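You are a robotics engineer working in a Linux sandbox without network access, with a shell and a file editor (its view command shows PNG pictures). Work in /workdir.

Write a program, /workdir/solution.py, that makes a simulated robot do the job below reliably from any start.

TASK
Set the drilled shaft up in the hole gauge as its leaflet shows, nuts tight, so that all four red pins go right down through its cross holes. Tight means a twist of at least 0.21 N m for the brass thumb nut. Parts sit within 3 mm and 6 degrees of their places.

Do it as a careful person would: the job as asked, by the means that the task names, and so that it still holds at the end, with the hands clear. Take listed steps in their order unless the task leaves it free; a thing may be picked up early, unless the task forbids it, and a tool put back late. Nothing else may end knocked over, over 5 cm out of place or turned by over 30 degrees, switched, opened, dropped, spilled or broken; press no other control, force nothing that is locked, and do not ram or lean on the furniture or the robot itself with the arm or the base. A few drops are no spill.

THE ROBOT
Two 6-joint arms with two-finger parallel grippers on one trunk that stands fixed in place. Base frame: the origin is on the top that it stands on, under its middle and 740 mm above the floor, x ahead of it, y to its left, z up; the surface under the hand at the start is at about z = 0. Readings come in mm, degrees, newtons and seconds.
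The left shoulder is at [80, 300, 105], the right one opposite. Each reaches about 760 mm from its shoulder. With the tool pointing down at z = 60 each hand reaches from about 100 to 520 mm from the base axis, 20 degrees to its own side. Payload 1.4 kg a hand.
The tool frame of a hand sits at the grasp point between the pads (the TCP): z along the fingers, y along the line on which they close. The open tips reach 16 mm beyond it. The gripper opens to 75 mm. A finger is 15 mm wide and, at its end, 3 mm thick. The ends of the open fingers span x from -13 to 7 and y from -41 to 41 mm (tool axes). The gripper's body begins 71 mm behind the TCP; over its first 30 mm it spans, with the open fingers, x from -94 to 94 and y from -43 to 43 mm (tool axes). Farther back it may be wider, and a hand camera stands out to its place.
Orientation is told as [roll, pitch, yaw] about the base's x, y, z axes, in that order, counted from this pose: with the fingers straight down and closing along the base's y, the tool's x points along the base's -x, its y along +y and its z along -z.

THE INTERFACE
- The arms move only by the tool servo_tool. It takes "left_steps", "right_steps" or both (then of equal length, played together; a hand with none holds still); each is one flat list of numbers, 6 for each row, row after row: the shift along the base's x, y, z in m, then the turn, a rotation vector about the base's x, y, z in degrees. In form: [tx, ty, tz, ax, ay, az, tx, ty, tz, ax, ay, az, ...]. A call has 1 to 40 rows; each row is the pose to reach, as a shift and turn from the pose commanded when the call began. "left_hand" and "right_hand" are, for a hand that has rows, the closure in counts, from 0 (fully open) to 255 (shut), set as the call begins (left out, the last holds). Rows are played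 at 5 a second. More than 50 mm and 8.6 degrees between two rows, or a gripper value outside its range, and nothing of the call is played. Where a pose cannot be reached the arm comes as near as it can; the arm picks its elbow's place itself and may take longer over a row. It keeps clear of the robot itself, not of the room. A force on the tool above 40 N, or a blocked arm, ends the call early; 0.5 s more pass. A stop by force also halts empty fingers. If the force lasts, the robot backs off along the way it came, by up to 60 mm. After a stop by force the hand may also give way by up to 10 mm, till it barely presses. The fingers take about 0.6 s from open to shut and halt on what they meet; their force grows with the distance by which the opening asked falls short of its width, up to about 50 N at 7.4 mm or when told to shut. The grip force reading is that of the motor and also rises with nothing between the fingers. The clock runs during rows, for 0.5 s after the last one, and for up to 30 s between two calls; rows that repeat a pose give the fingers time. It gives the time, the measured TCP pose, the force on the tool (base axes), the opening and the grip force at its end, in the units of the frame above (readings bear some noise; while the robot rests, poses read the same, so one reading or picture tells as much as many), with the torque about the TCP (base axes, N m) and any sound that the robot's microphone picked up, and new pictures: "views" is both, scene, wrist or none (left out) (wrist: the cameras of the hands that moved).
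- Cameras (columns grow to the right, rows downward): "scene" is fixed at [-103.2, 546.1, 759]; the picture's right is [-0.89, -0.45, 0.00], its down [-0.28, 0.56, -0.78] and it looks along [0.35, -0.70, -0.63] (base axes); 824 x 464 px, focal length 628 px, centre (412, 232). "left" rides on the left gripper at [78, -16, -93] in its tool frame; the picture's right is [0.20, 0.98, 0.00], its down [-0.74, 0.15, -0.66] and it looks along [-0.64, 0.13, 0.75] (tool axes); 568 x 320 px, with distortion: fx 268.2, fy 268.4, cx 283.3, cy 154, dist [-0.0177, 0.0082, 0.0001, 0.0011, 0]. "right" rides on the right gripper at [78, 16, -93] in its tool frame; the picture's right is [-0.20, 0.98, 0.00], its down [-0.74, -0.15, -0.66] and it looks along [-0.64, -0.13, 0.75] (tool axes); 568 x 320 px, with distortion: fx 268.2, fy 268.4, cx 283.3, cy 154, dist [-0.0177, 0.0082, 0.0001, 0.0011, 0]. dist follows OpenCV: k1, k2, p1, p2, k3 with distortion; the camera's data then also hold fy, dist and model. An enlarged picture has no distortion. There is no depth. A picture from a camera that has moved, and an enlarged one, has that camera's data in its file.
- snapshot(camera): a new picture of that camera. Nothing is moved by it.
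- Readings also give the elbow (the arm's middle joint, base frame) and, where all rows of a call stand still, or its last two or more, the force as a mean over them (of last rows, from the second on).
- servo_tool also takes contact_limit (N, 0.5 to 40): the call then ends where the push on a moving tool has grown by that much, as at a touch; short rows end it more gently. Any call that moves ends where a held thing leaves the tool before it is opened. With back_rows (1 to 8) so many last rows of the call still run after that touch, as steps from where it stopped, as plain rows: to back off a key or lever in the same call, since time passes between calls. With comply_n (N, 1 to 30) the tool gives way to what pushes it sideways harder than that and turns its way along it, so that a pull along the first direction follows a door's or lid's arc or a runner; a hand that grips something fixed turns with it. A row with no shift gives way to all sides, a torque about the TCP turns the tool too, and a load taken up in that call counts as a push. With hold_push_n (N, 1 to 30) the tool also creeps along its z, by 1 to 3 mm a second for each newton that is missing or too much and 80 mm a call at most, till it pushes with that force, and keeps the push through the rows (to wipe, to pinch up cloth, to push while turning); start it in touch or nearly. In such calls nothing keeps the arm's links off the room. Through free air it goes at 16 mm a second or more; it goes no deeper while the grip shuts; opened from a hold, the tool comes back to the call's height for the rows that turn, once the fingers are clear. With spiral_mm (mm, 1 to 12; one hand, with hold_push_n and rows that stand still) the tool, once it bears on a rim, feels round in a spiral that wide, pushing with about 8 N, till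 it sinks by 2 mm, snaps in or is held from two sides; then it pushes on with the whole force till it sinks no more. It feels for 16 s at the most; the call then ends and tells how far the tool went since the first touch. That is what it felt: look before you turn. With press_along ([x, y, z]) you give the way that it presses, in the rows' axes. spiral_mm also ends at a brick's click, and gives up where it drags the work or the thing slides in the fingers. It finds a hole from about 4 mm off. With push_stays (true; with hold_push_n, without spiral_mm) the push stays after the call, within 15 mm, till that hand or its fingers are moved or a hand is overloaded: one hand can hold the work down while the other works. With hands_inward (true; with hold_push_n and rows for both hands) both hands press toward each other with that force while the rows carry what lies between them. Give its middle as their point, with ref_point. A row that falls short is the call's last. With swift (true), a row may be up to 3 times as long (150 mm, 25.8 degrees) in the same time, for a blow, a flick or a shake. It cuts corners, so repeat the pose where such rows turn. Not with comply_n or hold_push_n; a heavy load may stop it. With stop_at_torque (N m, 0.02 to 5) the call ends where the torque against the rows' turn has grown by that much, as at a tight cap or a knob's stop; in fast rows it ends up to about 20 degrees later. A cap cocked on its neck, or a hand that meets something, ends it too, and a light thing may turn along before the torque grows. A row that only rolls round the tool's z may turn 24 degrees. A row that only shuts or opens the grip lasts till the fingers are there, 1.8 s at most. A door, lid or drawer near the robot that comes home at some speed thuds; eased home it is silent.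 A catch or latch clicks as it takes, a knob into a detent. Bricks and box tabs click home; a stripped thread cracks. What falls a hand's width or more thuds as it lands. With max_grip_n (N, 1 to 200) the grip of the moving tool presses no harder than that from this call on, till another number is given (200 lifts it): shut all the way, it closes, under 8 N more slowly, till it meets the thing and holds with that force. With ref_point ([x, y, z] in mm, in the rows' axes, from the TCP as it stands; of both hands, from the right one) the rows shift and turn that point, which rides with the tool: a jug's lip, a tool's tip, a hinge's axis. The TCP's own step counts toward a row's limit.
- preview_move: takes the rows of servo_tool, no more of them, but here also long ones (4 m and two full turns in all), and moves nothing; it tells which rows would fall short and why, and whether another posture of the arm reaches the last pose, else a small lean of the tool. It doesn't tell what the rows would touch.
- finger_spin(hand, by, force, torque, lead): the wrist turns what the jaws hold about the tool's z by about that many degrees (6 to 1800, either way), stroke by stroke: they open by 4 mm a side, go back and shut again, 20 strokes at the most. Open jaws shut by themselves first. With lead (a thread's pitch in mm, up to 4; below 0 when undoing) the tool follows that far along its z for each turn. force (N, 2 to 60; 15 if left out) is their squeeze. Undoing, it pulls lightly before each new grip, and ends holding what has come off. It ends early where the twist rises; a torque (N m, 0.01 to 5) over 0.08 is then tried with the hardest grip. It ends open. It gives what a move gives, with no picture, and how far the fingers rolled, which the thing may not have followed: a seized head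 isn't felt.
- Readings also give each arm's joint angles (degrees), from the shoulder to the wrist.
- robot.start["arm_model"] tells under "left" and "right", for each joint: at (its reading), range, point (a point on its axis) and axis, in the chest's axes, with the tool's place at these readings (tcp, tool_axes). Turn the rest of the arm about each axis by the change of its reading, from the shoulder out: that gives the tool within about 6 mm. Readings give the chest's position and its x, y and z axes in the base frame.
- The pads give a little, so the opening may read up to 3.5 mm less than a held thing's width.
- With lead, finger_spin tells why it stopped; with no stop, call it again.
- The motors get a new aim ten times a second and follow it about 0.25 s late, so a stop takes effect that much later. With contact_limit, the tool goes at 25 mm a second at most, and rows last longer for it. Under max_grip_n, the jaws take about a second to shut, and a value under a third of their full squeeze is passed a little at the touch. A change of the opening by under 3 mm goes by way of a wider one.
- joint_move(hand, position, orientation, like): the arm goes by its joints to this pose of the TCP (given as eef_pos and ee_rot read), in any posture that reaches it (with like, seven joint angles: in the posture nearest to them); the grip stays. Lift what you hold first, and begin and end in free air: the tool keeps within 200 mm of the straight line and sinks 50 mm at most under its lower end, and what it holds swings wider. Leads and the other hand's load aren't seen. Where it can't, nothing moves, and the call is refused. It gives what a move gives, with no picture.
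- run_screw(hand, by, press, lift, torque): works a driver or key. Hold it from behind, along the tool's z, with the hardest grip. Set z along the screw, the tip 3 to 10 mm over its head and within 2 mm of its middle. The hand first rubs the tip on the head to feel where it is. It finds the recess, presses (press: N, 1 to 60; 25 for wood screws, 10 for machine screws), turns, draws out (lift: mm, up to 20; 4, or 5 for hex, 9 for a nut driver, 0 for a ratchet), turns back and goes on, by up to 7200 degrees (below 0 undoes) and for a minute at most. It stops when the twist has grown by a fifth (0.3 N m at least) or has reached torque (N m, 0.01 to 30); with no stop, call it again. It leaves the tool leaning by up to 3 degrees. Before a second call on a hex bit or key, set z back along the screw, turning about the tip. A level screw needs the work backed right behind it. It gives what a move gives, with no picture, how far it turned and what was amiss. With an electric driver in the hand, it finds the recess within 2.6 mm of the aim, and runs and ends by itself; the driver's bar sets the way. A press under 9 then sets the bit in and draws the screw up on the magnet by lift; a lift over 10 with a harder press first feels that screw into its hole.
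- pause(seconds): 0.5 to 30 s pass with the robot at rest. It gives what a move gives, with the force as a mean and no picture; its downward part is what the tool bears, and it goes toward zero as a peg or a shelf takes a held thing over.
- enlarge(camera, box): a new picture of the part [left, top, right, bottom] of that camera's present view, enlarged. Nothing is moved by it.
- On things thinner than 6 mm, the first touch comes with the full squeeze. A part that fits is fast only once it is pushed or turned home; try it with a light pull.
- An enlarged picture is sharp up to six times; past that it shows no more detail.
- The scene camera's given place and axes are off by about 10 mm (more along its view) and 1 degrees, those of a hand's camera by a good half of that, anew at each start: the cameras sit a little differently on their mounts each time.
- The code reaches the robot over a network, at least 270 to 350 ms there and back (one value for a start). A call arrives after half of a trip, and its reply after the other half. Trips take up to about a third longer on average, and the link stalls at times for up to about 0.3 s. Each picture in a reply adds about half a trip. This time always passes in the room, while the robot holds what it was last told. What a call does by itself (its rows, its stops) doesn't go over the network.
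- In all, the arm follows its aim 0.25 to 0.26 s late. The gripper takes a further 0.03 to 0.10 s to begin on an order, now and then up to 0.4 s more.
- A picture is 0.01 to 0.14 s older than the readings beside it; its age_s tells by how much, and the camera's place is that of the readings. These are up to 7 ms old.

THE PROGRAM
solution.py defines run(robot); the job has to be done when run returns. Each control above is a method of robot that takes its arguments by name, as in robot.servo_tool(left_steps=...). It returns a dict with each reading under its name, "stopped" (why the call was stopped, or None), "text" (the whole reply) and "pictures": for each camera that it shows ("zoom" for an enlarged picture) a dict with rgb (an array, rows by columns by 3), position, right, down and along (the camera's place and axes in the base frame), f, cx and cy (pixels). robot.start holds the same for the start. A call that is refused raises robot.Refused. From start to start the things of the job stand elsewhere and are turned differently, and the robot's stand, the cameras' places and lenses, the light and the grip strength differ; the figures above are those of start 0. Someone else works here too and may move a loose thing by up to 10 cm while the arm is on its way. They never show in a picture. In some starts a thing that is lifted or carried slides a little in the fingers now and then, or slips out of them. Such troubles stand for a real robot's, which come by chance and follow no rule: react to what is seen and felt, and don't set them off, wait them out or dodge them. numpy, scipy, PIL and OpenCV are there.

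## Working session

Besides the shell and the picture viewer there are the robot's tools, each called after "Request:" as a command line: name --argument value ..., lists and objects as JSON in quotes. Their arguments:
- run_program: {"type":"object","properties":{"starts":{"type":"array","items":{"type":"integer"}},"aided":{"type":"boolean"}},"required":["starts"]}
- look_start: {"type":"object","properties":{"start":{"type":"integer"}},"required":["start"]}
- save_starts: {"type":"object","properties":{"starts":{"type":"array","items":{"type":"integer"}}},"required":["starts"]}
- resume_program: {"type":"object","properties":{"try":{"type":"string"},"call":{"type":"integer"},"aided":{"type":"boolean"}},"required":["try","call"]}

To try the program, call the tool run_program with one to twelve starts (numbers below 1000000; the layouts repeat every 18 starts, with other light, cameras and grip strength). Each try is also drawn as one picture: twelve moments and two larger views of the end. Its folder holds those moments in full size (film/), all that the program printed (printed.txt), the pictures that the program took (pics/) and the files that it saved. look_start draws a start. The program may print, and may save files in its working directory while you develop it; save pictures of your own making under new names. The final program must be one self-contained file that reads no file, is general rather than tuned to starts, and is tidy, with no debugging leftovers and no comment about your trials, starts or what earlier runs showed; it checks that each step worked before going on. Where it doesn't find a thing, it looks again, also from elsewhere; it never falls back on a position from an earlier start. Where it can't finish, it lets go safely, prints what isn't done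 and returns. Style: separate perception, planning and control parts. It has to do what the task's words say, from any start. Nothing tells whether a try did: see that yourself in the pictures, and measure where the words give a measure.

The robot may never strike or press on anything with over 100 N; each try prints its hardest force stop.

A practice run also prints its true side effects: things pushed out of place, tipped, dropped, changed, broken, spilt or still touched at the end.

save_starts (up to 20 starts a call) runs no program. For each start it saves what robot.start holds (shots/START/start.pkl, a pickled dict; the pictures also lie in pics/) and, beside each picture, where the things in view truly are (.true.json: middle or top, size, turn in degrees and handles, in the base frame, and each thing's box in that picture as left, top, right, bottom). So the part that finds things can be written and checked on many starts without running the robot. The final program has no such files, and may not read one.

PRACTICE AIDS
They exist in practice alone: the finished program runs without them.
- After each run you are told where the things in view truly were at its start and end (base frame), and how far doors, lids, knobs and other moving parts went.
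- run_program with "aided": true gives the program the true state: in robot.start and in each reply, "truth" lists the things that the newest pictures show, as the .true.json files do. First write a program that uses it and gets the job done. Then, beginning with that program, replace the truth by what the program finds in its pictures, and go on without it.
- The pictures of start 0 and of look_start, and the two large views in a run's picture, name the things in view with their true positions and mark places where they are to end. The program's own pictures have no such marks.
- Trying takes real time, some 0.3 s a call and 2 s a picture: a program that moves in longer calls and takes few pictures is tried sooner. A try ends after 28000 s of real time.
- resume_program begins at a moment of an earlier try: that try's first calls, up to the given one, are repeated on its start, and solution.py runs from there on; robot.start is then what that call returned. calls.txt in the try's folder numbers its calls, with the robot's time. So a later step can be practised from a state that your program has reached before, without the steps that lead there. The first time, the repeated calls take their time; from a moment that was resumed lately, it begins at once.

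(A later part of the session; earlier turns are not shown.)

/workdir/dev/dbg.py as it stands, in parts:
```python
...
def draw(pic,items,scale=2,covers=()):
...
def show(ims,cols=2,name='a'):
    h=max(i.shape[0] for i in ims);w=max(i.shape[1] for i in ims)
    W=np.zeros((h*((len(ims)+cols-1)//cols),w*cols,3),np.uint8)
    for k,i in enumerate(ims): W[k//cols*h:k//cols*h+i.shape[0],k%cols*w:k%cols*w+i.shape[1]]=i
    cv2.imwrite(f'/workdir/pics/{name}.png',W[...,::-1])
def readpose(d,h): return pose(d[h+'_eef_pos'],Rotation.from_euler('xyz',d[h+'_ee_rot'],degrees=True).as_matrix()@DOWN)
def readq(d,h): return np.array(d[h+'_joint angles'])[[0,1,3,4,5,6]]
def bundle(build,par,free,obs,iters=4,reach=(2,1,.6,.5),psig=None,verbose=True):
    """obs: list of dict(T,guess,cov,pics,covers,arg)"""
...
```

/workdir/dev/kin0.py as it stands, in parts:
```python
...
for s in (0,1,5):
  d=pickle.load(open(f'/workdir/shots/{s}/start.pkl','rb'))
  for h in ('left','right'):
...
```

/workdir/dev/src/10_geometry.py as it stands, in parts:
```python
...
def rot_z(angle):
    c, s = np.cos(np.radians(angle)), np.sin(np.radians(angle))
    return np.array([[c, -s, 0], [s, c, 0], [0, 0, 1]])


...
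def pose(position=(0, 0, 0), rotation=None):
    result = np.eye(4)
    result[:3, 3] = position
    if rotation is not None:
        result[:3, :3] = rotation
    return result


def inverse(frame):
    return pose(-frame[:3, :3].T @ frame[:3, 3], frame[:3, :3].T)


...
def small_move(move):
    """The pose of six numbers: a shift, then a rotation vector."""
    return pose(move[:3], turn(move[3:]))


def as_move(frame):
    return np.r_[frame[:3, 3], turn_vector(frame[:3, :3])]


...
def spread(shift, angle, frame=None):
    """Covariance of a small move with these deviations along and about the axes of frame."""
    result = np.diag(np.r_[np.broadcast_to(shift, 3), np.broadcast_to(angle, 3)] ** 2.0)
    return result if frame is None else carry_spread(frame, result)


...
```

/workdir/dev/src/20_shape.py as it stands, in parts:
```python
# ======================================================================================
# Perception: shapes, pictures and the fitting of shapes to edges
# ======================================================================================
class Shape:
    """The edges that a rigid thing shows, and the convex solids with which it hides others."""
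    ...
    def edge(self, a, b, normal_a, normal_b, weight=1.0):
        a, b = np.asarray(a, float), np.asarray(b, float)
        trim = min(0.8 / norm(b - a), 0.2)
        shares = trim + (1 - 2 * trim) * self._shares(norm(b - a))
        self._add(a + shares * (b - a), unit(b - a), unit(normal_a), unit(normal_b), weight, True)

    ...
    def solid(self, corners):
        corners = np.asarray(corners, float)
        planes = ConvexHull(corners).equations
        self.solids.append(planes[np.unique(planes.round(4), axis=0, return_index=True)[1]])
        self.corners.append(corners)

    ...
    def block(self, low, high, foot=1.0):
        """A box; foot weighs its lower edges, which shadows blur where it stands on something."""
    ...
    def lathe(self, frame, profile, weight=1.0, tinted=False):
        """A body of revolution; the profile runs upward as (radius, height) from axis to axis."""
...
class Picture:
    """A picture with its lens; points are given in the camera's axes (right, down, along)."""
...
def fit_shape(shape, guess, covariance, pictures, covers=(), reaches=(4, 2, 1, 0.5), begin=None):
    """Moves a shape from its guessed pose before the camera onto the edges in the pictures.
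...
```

View /workdir/pics/a.png

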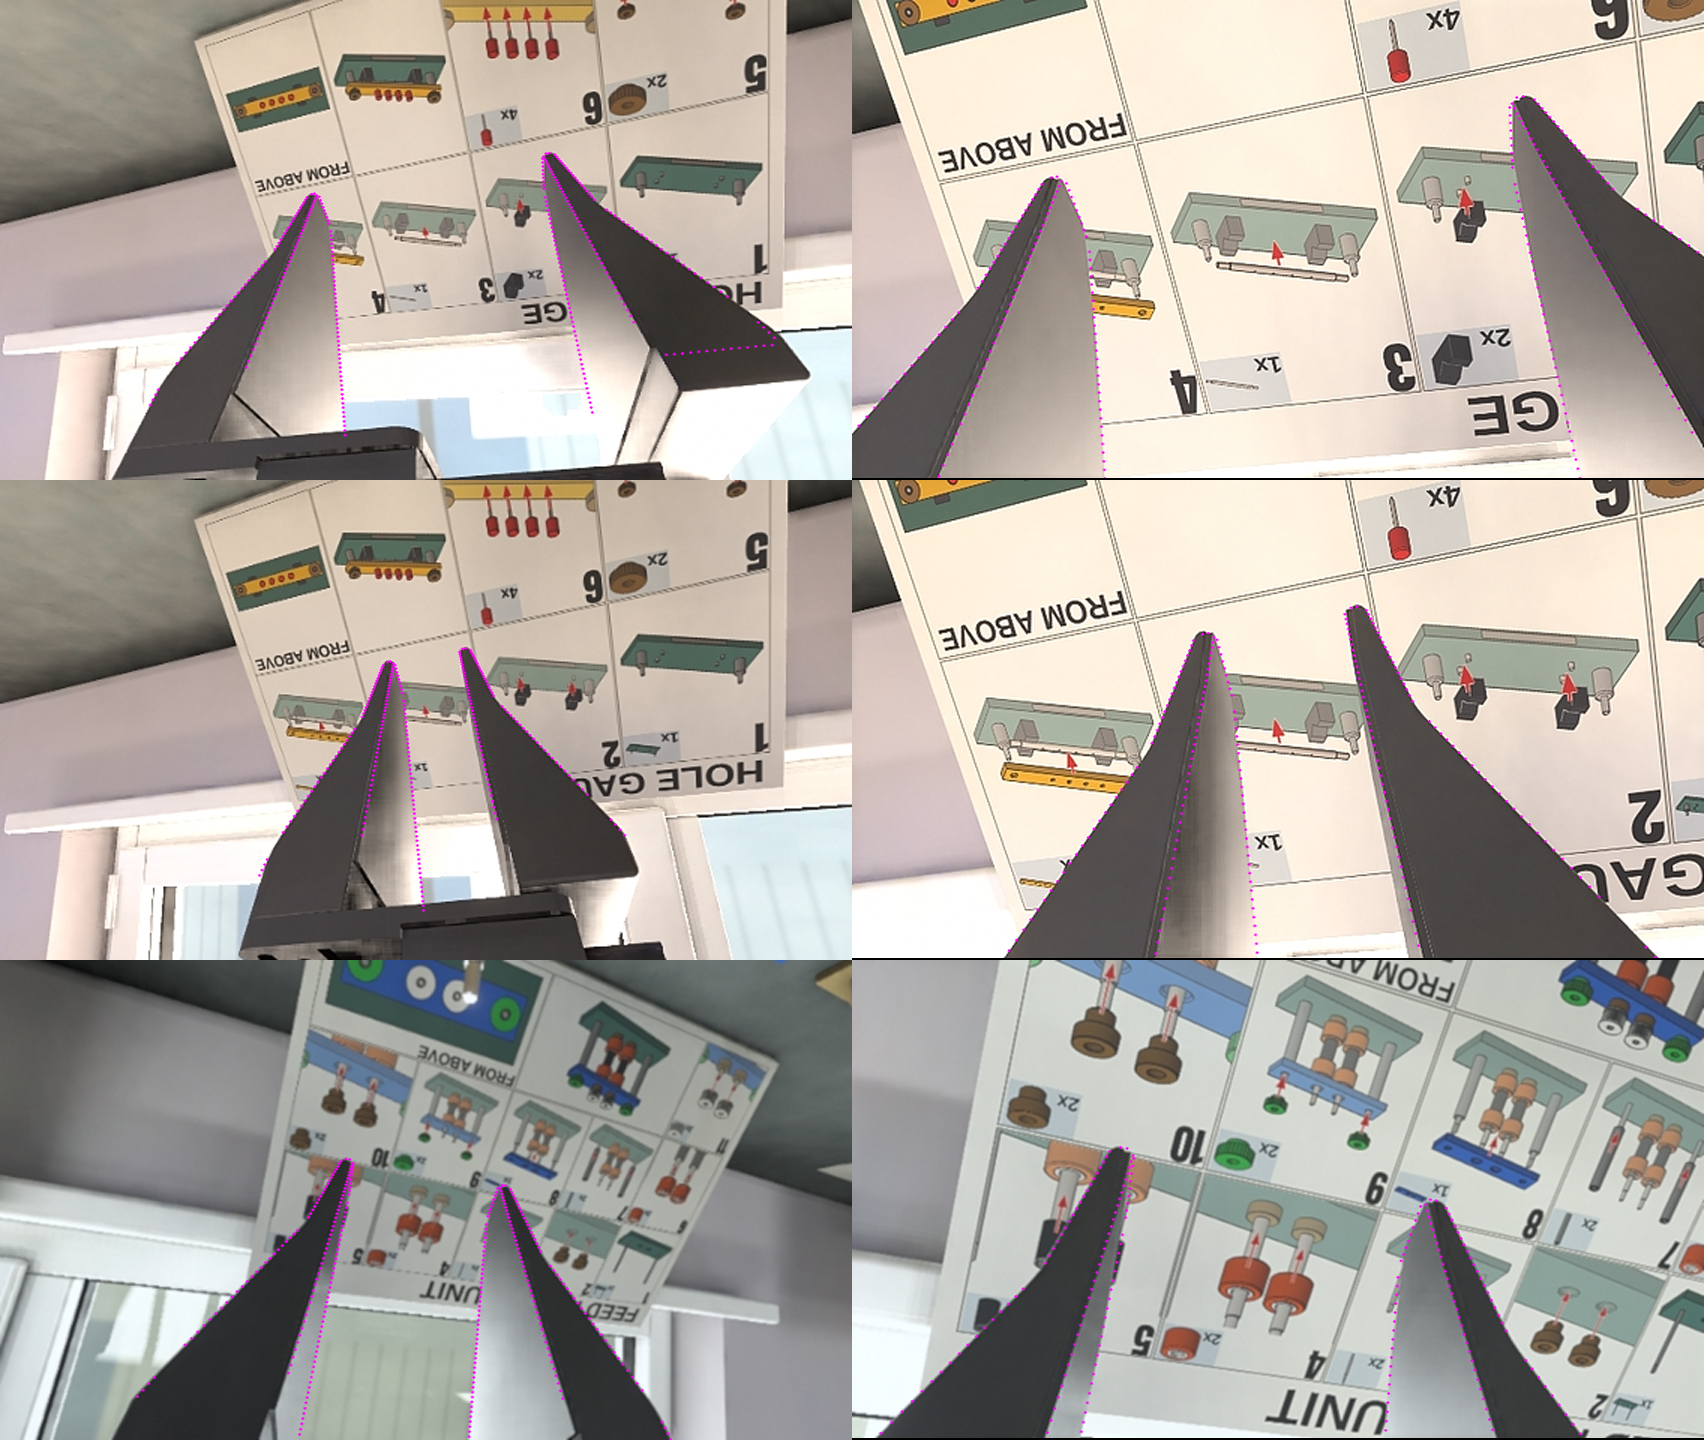

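```bash
cd /workdir/dev; cat > t_finger.py <<'EOF'
from dbg import *
MOUNT={'right':small_move([77.9,15.75,-93.5,-29.44,-36.2,96.93]),'left':small_move([77.7,-16.25,-94.7,-34.25,-27.9,74.75])}
par=dict(xa=6.3,ya=0,za=16,ta=3,xb=-7,zb=14,yk=7.7,zk=-11.7,yc=22.7,zc=-48.6,yd=22.7,zd=-61,yf=3,zf=-48,xg=-45,yg=2.4,zg=-30,xf=6.3,xt=6.3,yb=0)
def build(p,w,solid=False):
    s=Shape(pitch=1.5)
    for sg in (1,-1):
        v=lambda x,y,z:np.array([x,sg*(y+w/2),z])
        A=v(p['xt'],p['ya'],p['za']);A2=v(p['xt'],p['ta'],p['za']);B=v(p['xb'],p['yb'],p['zb'])
        K,C,D,F,G=(v(p.get('x'+k,p['xa']),p['y'+k],p['z'+k]) for k in 'kcdfg')
        inn=-sg*Y;out=sg*Y+.3*Z
        s.edge(A2,K,X,out);s.edge(K+.05*(C-K),C-.05*(C-K),X,out);s.edge(A,A2,X,Z,2)
        s.edge(A+.1*(F-A),F,X,inn,.4);s.edge(A,B,inn,Z);s.edge(B,G,inn,-X+.7*Z)
        s.edge(C+.15*(D-C),D-.15*(D-C),X,sg*Y,1)
        if sg==1 and w>40: s.edge(D-2*Y,D-16*Y,X,-Z,1)
    return s
obs=[]
for s in range(18):
    d=pickle.load(open(f'/workdir/shots/{s}/start.pkl','rb'))
    for h in MOUNT: obs.append(dict(pics=[Picture(d['pictures'][h])],arg=75.,h=h))
for s in (0,4,11,12):
    log=pickle.load(open(f'/workdir/runs/005_start{s}/log.pkl','rb'))
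    for i,e in enumerate(log):
        if 'kw' in e and e['h']+'_hand' in e['kw'] and e['kw'][e['h']+'_hand']<255:
            h=e['h'];obs.append(dict(pics=[Picture(e['d']['pictures'][h]),Picture(log[i+1]['d']['pictures']['zoom'])],arg={0:75,100:45.9,180:21.9}[e['kw'][h+'_hand']],h=h,s=s))
for o in obs:
    M=MOUNT[o['h']];o['guess']=inverse(M);o['cov']=spread((3.5,3.5,6.5),.4,M);sh=build(par,o['arg'])
    o['T']=max((fit_shape(sh,o['guess'],o['cov'],o['pics'],reaches=(6,3,1.5),begin=inverse(M@pose(t))) for t in itertools.product((-5,5),(-7,0,7),(-6,6))),key=lambda f:f.support).pose
free=[k for k in par if k not in('za','xa','zf','zg')]
ps={k:2 for k in par}
for r in ((3,2),(2,1),(1,.6),(1,.5)): par=bundle(build,par,free,obs,4,r,ps)
print({k:round(v,2) for k,v in par.items()})
mv=np.array([as_move(inverse(MOUNT[o['h']])@inverse(o['T'])) for o in obs])
print('cam axes: mean',mv[:36].mean(0),'std',mv[:36].std(0),'scores',np.array([o['fit'].score for o in obs]))
for o,m in list(zip(obs,mv))[36:]: print(o['s'],o['h'],o['arg'],m,mv[2*o['s']+(o['h']=='left')] if o['arg']==75 else '')
pickle.dump((par,{(o['s'],o['h']):inverse(o['T']) for o in obs[36:] if o['arg']==75}),open('finger.pkl','wb'))
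EOF
time python3 t_finger.py
cat > t_base.py <<'EOF'
from dbg import *
fpar,mounts=pickle.load(open('finger.pkl','rb'))
def fingers(w):
    s=Shape()
    for sg in (1,-1):
        v=lambda L:[(x,sg*(y+w/2),z) for x,y,z in L]
        s.solid(v([(6.3,0,16),(6.3,3,16),(-7,0,14),(-7,3,14),(6.3,7.7,-12),(6.3,1,-12),(-29,1,-12),(-29,7.7,-12)]))
        s.solid(v([(6.3,7.7,-12),(6.3,1,-12),(-29,1,-12),(-29,7.7,-12),(6.3,23,-48),(6.3,23,-62),(6.3,3,-62),(-72,3,-62),(-72,15,-62)]))
    s.block((-94,-45,-90),(7,45,-62))
    return s
def teal(c):
    s=c.sum(-1)+30
    return np.clip(((c[...,1]+c[...,2])/2-c[...,0])/s*14-.35,0,1)
par=dict(h=15,px=102,pr=9,ph=52,pc=1.5,sr=4,sh=77,sc=1,dx=60,dy=13,dr=3,dh=23,dc=1,L=125,W=45)
def build(p,arg=None):
    s=Shape(teal,2.5)
    s.block((-p['L'],-p['W'],0),(p['L'],p['W'],p['h']),.5)
    for a in (-1,1):
        s.lathe(pose((a*p['px'],0,0)),[(0,p['h']),(p['pr'],p['h']),(p['pr'],p['ph']-p['pc']),(p['pr']-p['pc'],p['ph']),(p['sr'],p['ph']),(p['sr'],p['sh']-p['sc']),(p['sr']-p['sc'],p['sh']),(0,p['sh'])])
        for b in (-1,1):
            s.lathe(pose((a*p['dx'],b*p['dy'],0)),[(0,p['h']),(p['dr'],p['h']),(p['dr'],p['dh']-p['dc']),(p['dr']-p['dc'],p['dh']),(0,p['dh'])])
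    return s
if __name__=='__main__':
  obs=[];F=fingers(75);sh=build(par)
  for s,by in {11:-60,4:-60,0:-360,12:-10}.items():
    log=pickle.load(open(f'/workdir/runs/005_start{s}/log.pkl','rb'))
    B=pose((286.6,by,0),rot_z(-90))
    for i,e in enumerate(log):
        h=e['h']
        if 'kw' in e and h+'_hand' not in e['kw'] and h in e['d'].get('pictures',{}):
            pics=[Picture(e['d']['pictures'][h])]
            for z in log[i+1:i+3]:
                if 'zoom' not in z: break
                pics.append(Picture(z['d']['pictures']['zoom']))
            tool=readpose(e['d'],h);M=mounts[s,h];G=inverse(tool@M)@B
            o=dict(pics=pics,guess=G,cov=spread(8,4,inverse(B)@tool),covers=[(F,inverse(M),2)],s=s,h=h,q=readq(e['d'],h),tool=tool,B=B,told=pics[0].told,cmd=pose(e['cp'],e['cR']),F=e['d'][h+'_ft_force'])
            f=fit_shape(sh,G,o['cov'],pics[:1],o['covers'],(30,15,8,4,2));o['T']=f.pose;o['fit']=f
            obs.append(o)
  print(np.array([o['fit'].score for o in obs]))
  z=[o for o in obs if len(o['pics'])>1 and o['fit'].score>.5]
  free=[k for k in par if k not in 'LW']
  for r in ((4,3),(2,1.5),(1,.6),(.6,.4)): par=bundle(build,par,free,z,3,r)
  print({k:round(v,2) for k,v in par.items()})
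  sh=build(par)
  for o in obs:
    o['fit']=fit_shape(sh,o['guess'],o['cov'],o['pics'],o['covers'],(8,4,2,1,.6),begin=o['T']);o['T']=o['fit'].pose
    o['wide']=fit_shape(sh,o['guess'],o['cov'],o['pics'][:1],o['covers'],(1,.6),begin=o['T']).pose
  print(np.array([o['fit'].score for o in obs]))
  print('wide-vs-zoom',np.mean([as_move(o['wide']@inverse(o['T'])) for o in z],0),np.std([as_move(o['wide']@inverse(o['T'])) for o in z],0),np.mean([o['wide'][:3,3]-o['T'][:3,3] for o in z],0),np.std([o['wide'][:3,3]-o['T'][:3,3] for o in z],0))
  show([draw(p,[(sh,o['T'])],1.5,o['covers']) for o in (z[9],z[11]) for p in o['pics'][:2]])
  for o in obs: del o['pics'],o['covers']
  pickle.dump(obs,open('baseobs.pkl','wb'))
EOF
time python3 t_base.py
```

```text
score 0.88 ya=-0.39(0.12) ta=2.81(0.13) xb=-7.35(0.37) zb=14.24(0.42) yk=7.21(0.17) zk=-11.78(0.41) yc=22.67(0.27) zc=-49.01(0.52) yd=22.33(0.29) zd=-60.87(0.31) yf=2.54(0.15) xg=-45.60(0.46) yg=1.48(0.14) xf=6.40(0.20) xt=5.56(0.22) yb=-0.35(0.13)
score 0.89 ya=-0.39(0.08) ta=2.82(0.08) xb=-7.31(0.22) zb=14.29(0.23) yk=7.33(0.11) zk=-11.42(0.25) yc=22.64(0.17) zc=-48.26(0.31) yd=22.56(0.17) zd=-60.67(0.21) yf=2.67(0.10) xg=-46.04(0.28) yg=1.64(0.09) xf=6.40(0.11) xt=5.86(0.15) yb=-0.32(0.08)
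score 0.88 ya=-0.44(0.06) ta=2.80(0.06) xb=-7.38(0.18) zb=14.21(0.19) yk=7.39(0.08) zk=-11.20(0.19) yc=22.71(0.14) zc=-48.05(0.24) yd=22.67(0.14) zd=-60.50(0.16) yf=2.74(0.08) xg=-46.15(0.23) yg=1.69(0.07) xf=6.41(0.09) xt=6.02(0.11) yb=-0.34(0.06)
score 0.88 ya=-0.47(0.05) ta=2.79(0.06) xb=-7.46(0.17) zb=14.11(0.18) yk=7.40(0.08) zk=-11.15(0.17) yc=22.72(0.13) zc=-48.00(0.24) yd=22.68(0.13) zd=-60.45(0.15) yf=2.77(0.07) xg=-46.20(0.22) yg=1.70(0.07) xf=6.41(0.08) xt=6.07(0.10) yb=-0.35(0.06)
{'xa': 6.3, 'ya': -0.47, 'za': 16, 'ta': 2.79, 'xb': -7.46, 'zb': 14.11, 'yk': 7.4, 'zk': -11.15, 'yc': 22.72, 'zc': -48.0, 'yd': 22.68, 'zd': -60.45, 'yf': 2.77, 'zf': -48, 'xg': -46.2, 'yg': 1.7, 'zg': -30, 'xf': 6.41, 'xt': 6.07, 'yb': -0.35}
cam axes: mean [ 0.32 -1.04  0.14  0.04  0.03 -0.09] std [2.75 3.46 6.7  0.24 0.26 0.3 ] scores [0.96 0.94 0.93 0.63 0.94 0.85 0.86 0.9  0.94 0.89 0.71 0.76 0.96 0.92 0.87 0.85 0.93 0.9  0.9  0.92 0.95 0.93 0.95 0.91 0.94 0.94 0.91 0.89 0.87 0.93 0.93 0.83 0.92 0.87 0.56
 0.92 0.93 0.94 0.91 0.96 0.94 0.95 0.91 0.42 0.39 0.93 0.94 0.95 0.93 0.92 0.95 0.96 0.94 0.95 0.94 0.91 0.9 ]
0 right 75 [-1.9   1.22  0.87 -0.34  0.39 -0.15] [-1.96  1.39  1.   -0.2   0.42 -0.13]
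0 right 45.9 [-1.91  1.43  1.41 -0.18  0.39 -0.09] 
0 right 21.9 [-1.74  1.53  3.35  0.06  0.28  0.  ] 
4 right 75 [ 2.53 -5.23  5.37 -0.56 -0.24 -0.49] [ 2.68 -5.02  5.31 -0.46 -0.31 -0.45]
4 right 45.9 [ 2.96 -4.91  5.77 -0.38 -0.41 -0.35] 
4 right 21.9 [ 2.86 -4.94  7.2  -0.29 -0.41 -0.38] 
4 left 75 [ -0.04 -11.57  10.42   0.05   0.33  -0.07] [ -0.32 -11.16  10.47   0.3    0.44  -0.17]
4 left 45.9 [ 2.41 -4.6  -6.24  0.14 -0.   -0.12] 
4 left 21.9 [-4.19 -4.59  1.33  0.02 -0.1   0.12] 
11 right 75 [ 8.34  1.08 -1.72  0.21  0.46 -0.39] [ 8.36  1.19 -1.75  0.27  0.45 -0.4 ]
11 right 45.9 [ 8.25  1.15 -1.05  0.3   0.45 -0.38] 
11 right 21.9 [ 7.87  1.13  0.04  0.35  0.57 -0.45] 
11 left 75 [-0.75  3.96  3.36 -0.18 -0.13 -0.34] [-0.78  4.07  3.52 -0.07 -0.13 -0.39]
11 left 45.9 [-1.19  4.1   3.98 -0.03  0.05 -0.41] 
11 left 21.9 [-1.24  4.14  5.13  0.1   0.08 -0.47] 
12 right 75 [ 3.43 -2.53 -2.11 -0.35  0.02 -0.35] [ 3.21 -2.3  -2.19 -0.23  0.1  -0.38]
12 right 45.9 [ 3.46 -2.37 -1.66 -0.26 -0.01 -0.33] 
12 right 21.9 [ 3.43 -2.47  0.03 -0.17 -0.04 -0.34] 
12 left 75 [ 1.49 -1.61  1.88  0.17  0.37  0.55] [ 1.64 -1.55  2.02  0.26  0.32  0.56]
12 left 45.9 [ 1.64 -1.58  2.17  0.17  0.3   0.54] 
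12 left 21.9 [ 1.31 -1.42  4.27  0.47  0.48  0.46] 
[0.72 0.76 0.75 0.74 0.75 0.71 0.73 0.74 0.73 0.78 0.71 0.71 0.87 0.75 0.86 0.76 0.74 0.83 0.85 0.86 0.83 0.8  0.78 0.72 0.74 0.83 0.76 0.79 0.83 0.75 0.72 0.73 0.75 0.87 0.73
 0.74 0.74 0.75 0.76 0.76 0.74 0.75 0.77 0.75 0.84 0.74 0.85 0.83 0.8  0.82 0.77 0.73 0.79 0.72 0.73 0.81 0.72 0.73 0.83 0.78 0.73 0.76 0.79 0.77 0.72 0.78 0.77 0.75 0.74 0.75
 0.72 0.72 0.86 0.73 0.82 0.78 0.74 0.85 0.82 0.87 0.83 0.83 0.79 0.75 0.73 0.83 0.79 0.79 0.82 0.76 0.74 0.78 0.79 0.85 0.71 0.77 0.71 0.75 0.75 0.76 0.72 0.73 0.75 0.74 0.72
 0.74 0.78 0.67 0.75 0.75 0.73 0.7  0.77 0.64 0.66 0.76 0.7  0.72 0.83 0.77 0.84 0.75 0.82 0.87 0.73 0.75 0.78 0.74 0.79 0.89 0.84 0.75 0.73 0.83 0.75 0.81 0.85 0.81 0.83 0.83
 0.72 0.81 0.81 0.79 0.83 0.88 0.82 0.84 0.76 0.77 0.78 0.77 0.76 0.79 0.79 0.76 0.37 0.76 0.8  0.79 0.67 0.57 0.71 0.77 0.74 0.78 0.62 0.71 0.71 0.52 0.84 0.55 0.73 0.84 0.73
 0.82 0.86 0.79 0.76 0.39 0.83 0.79 0.71 0.71 0.77 0.52 0.57 0.74 0.77 0.84 0.78 0.82 0.79 0.76 0.74 0.76 0.77 0.7  0.81 0.68 0.9  0.7  0.84 0.78 0.76 0.73 0.82 0.64 0.68 0.85
 0.65 0.75 0.77 0.58 0.74 0.74]
score 0.75 h=15.10(0.16) px=101.51(0.05) pr=9.72(0.03) ph=50.74(0.19) pc=1.93(0.09) sr=3.78(0.04) sh=74.97(0.21) sc=0.79(0.09) dx=61.15(0.05) dy=13.09(0.04) dr=2.64(0.03) dh=23.18(0.18) dc=0.23(0.06)
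score 0.85 h=15.09(0.09) px=101.45(0.03) pr=9.88(0.02) ph=50.41(0.10) pc=1.90(0.05) sr=3.88(0.02) sh=74.47(0.11) sc=0.87(0.04) dx=61.34(0.03) dy=13.11(0.02) dr=2.80(0.02) dh=23.03(0.10) dc=0.12(0.03)
score 0.86 h=15.11(0.06) px=101.43(0.01) pr=9.90(0.01) ph=50.34(0.06) pc=1.82(0.03) sr=3.93(0.01) sh=74.48(0.06) sc=0.91(0.02) dx=61.40(0.01) dy=13.11(0.01) dr=2.86(0.01) dh=22.95(0.06) dc=0.01(0.02)
score 0.86 h=15.13(0.05) px=101.43(0.01) pr=9.90(0.01) ph=50.32(0.06) pc=1.76(0.03) sr=3.94(0.01) sh=74.53(0.06) sc=0.92(0.02) dx=61.41(0.01) dy=13.11(0.01) dr=2.89(0.01) dh=23.01(0.06) dc=-0.00(0.02)
{'h': 15.13, 'px': 101.43, 'pr': 9.9, 'ph': 50.32, 'pc': 1.76, 'sr': 3.94, 'sh': 74.53, 'sc': 0.92, 'dx': 61.41, 'dy': 13.11, 'dr': 2.89, 'dh': 23.01, 'dc': -0.0, 'L': 125, 'W': 45}
[0.88 0.88 0.86 0.86 0.88 0.87 0.87 0.85 0.87 0.87 0.87 0.84 0.93 0.87 0.95 0.87 0.85 0.88 0.93 0.91 0.92 0.88 0.88 0.85 0.87 0.9  0.87 0.88 0.92 0.88 0.82 0.85 0.89 0.91 0.87
 0.86 0.86 0.87 0.85 0.87 0.86 0.84 0.86 0.87 0.9  0.88 0.91 0.91 0.82 0.91 0.87 0.86 0.86 0.88 0.87 0.9  0.87 0.86 0.87 0.87 0.88 0.89 0.87 0.88 0.85 0.89 0.89 0.85 0.87 0.85
 0.89 0.86 0.93 0.89 0.94 0.87 0.85 0.89 0.87 0.9  0.9  0.88 0.88 0.88 0.88 0.88 0.9  0.86 0.91 0.91 0.82 0.84 0.88 0.92 0.84 0.88 0.86 0.89 0.88 0.88 0.87 0.87 0.89 0.88 0.81
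 0.88 0.87 0.75 0.82 0.81 0.88 0.86 0.85 0.68 0.68 0.85 0.85 0.87 0.89 0.88 0.93 0.86 0.91 0.92 0.87 0.89 0.88 0.87 0.88 0.94 0.91 0.88 0.88 0.94 0.85 0.85 0.93 0.9  0.93 0.92
 0.89 0.91 0.88 0.87 0.9  0.95 0.92 0.88 0.88 0.9  0.87 0.87 0.87 0.89 0.9  0.89 0.44 0.87 0.88 0.85 0.86 0.87 0.88 0.87 0.87 0.86 0.88 0.87 0.72 0.55 0.92 0.45 0.84 0.88 0.74
 0.86 0.89 0.88 0.89 0.38 0.9  0.87 0.73 0.87 0.88 0.62 0.71 0.87 0.89 0.92 0.88 0.87 0.92 0.91 0.9  0.88 0.9  0.89 0.9  0.89 0.96 0.78 0.91 0.83 0.9  0.88 0.88 0.69 0.73 0.93
 0.9  0.89 0.93 0.89 0.89 0.89]
wide-vs-zoom [-0.38 -0.16  0.23 -0.06  0.09  0.02] [0.6  0.61 0.34 0.11 0.12 0.05] [0.05 0.13 0.31] [0.14 0.15 0.41]
real	0m18.919s
user	0m18.825s
sys	0m0.276s

real	0m43.344s
user	0m42.320s
sys	0m1.180s
```

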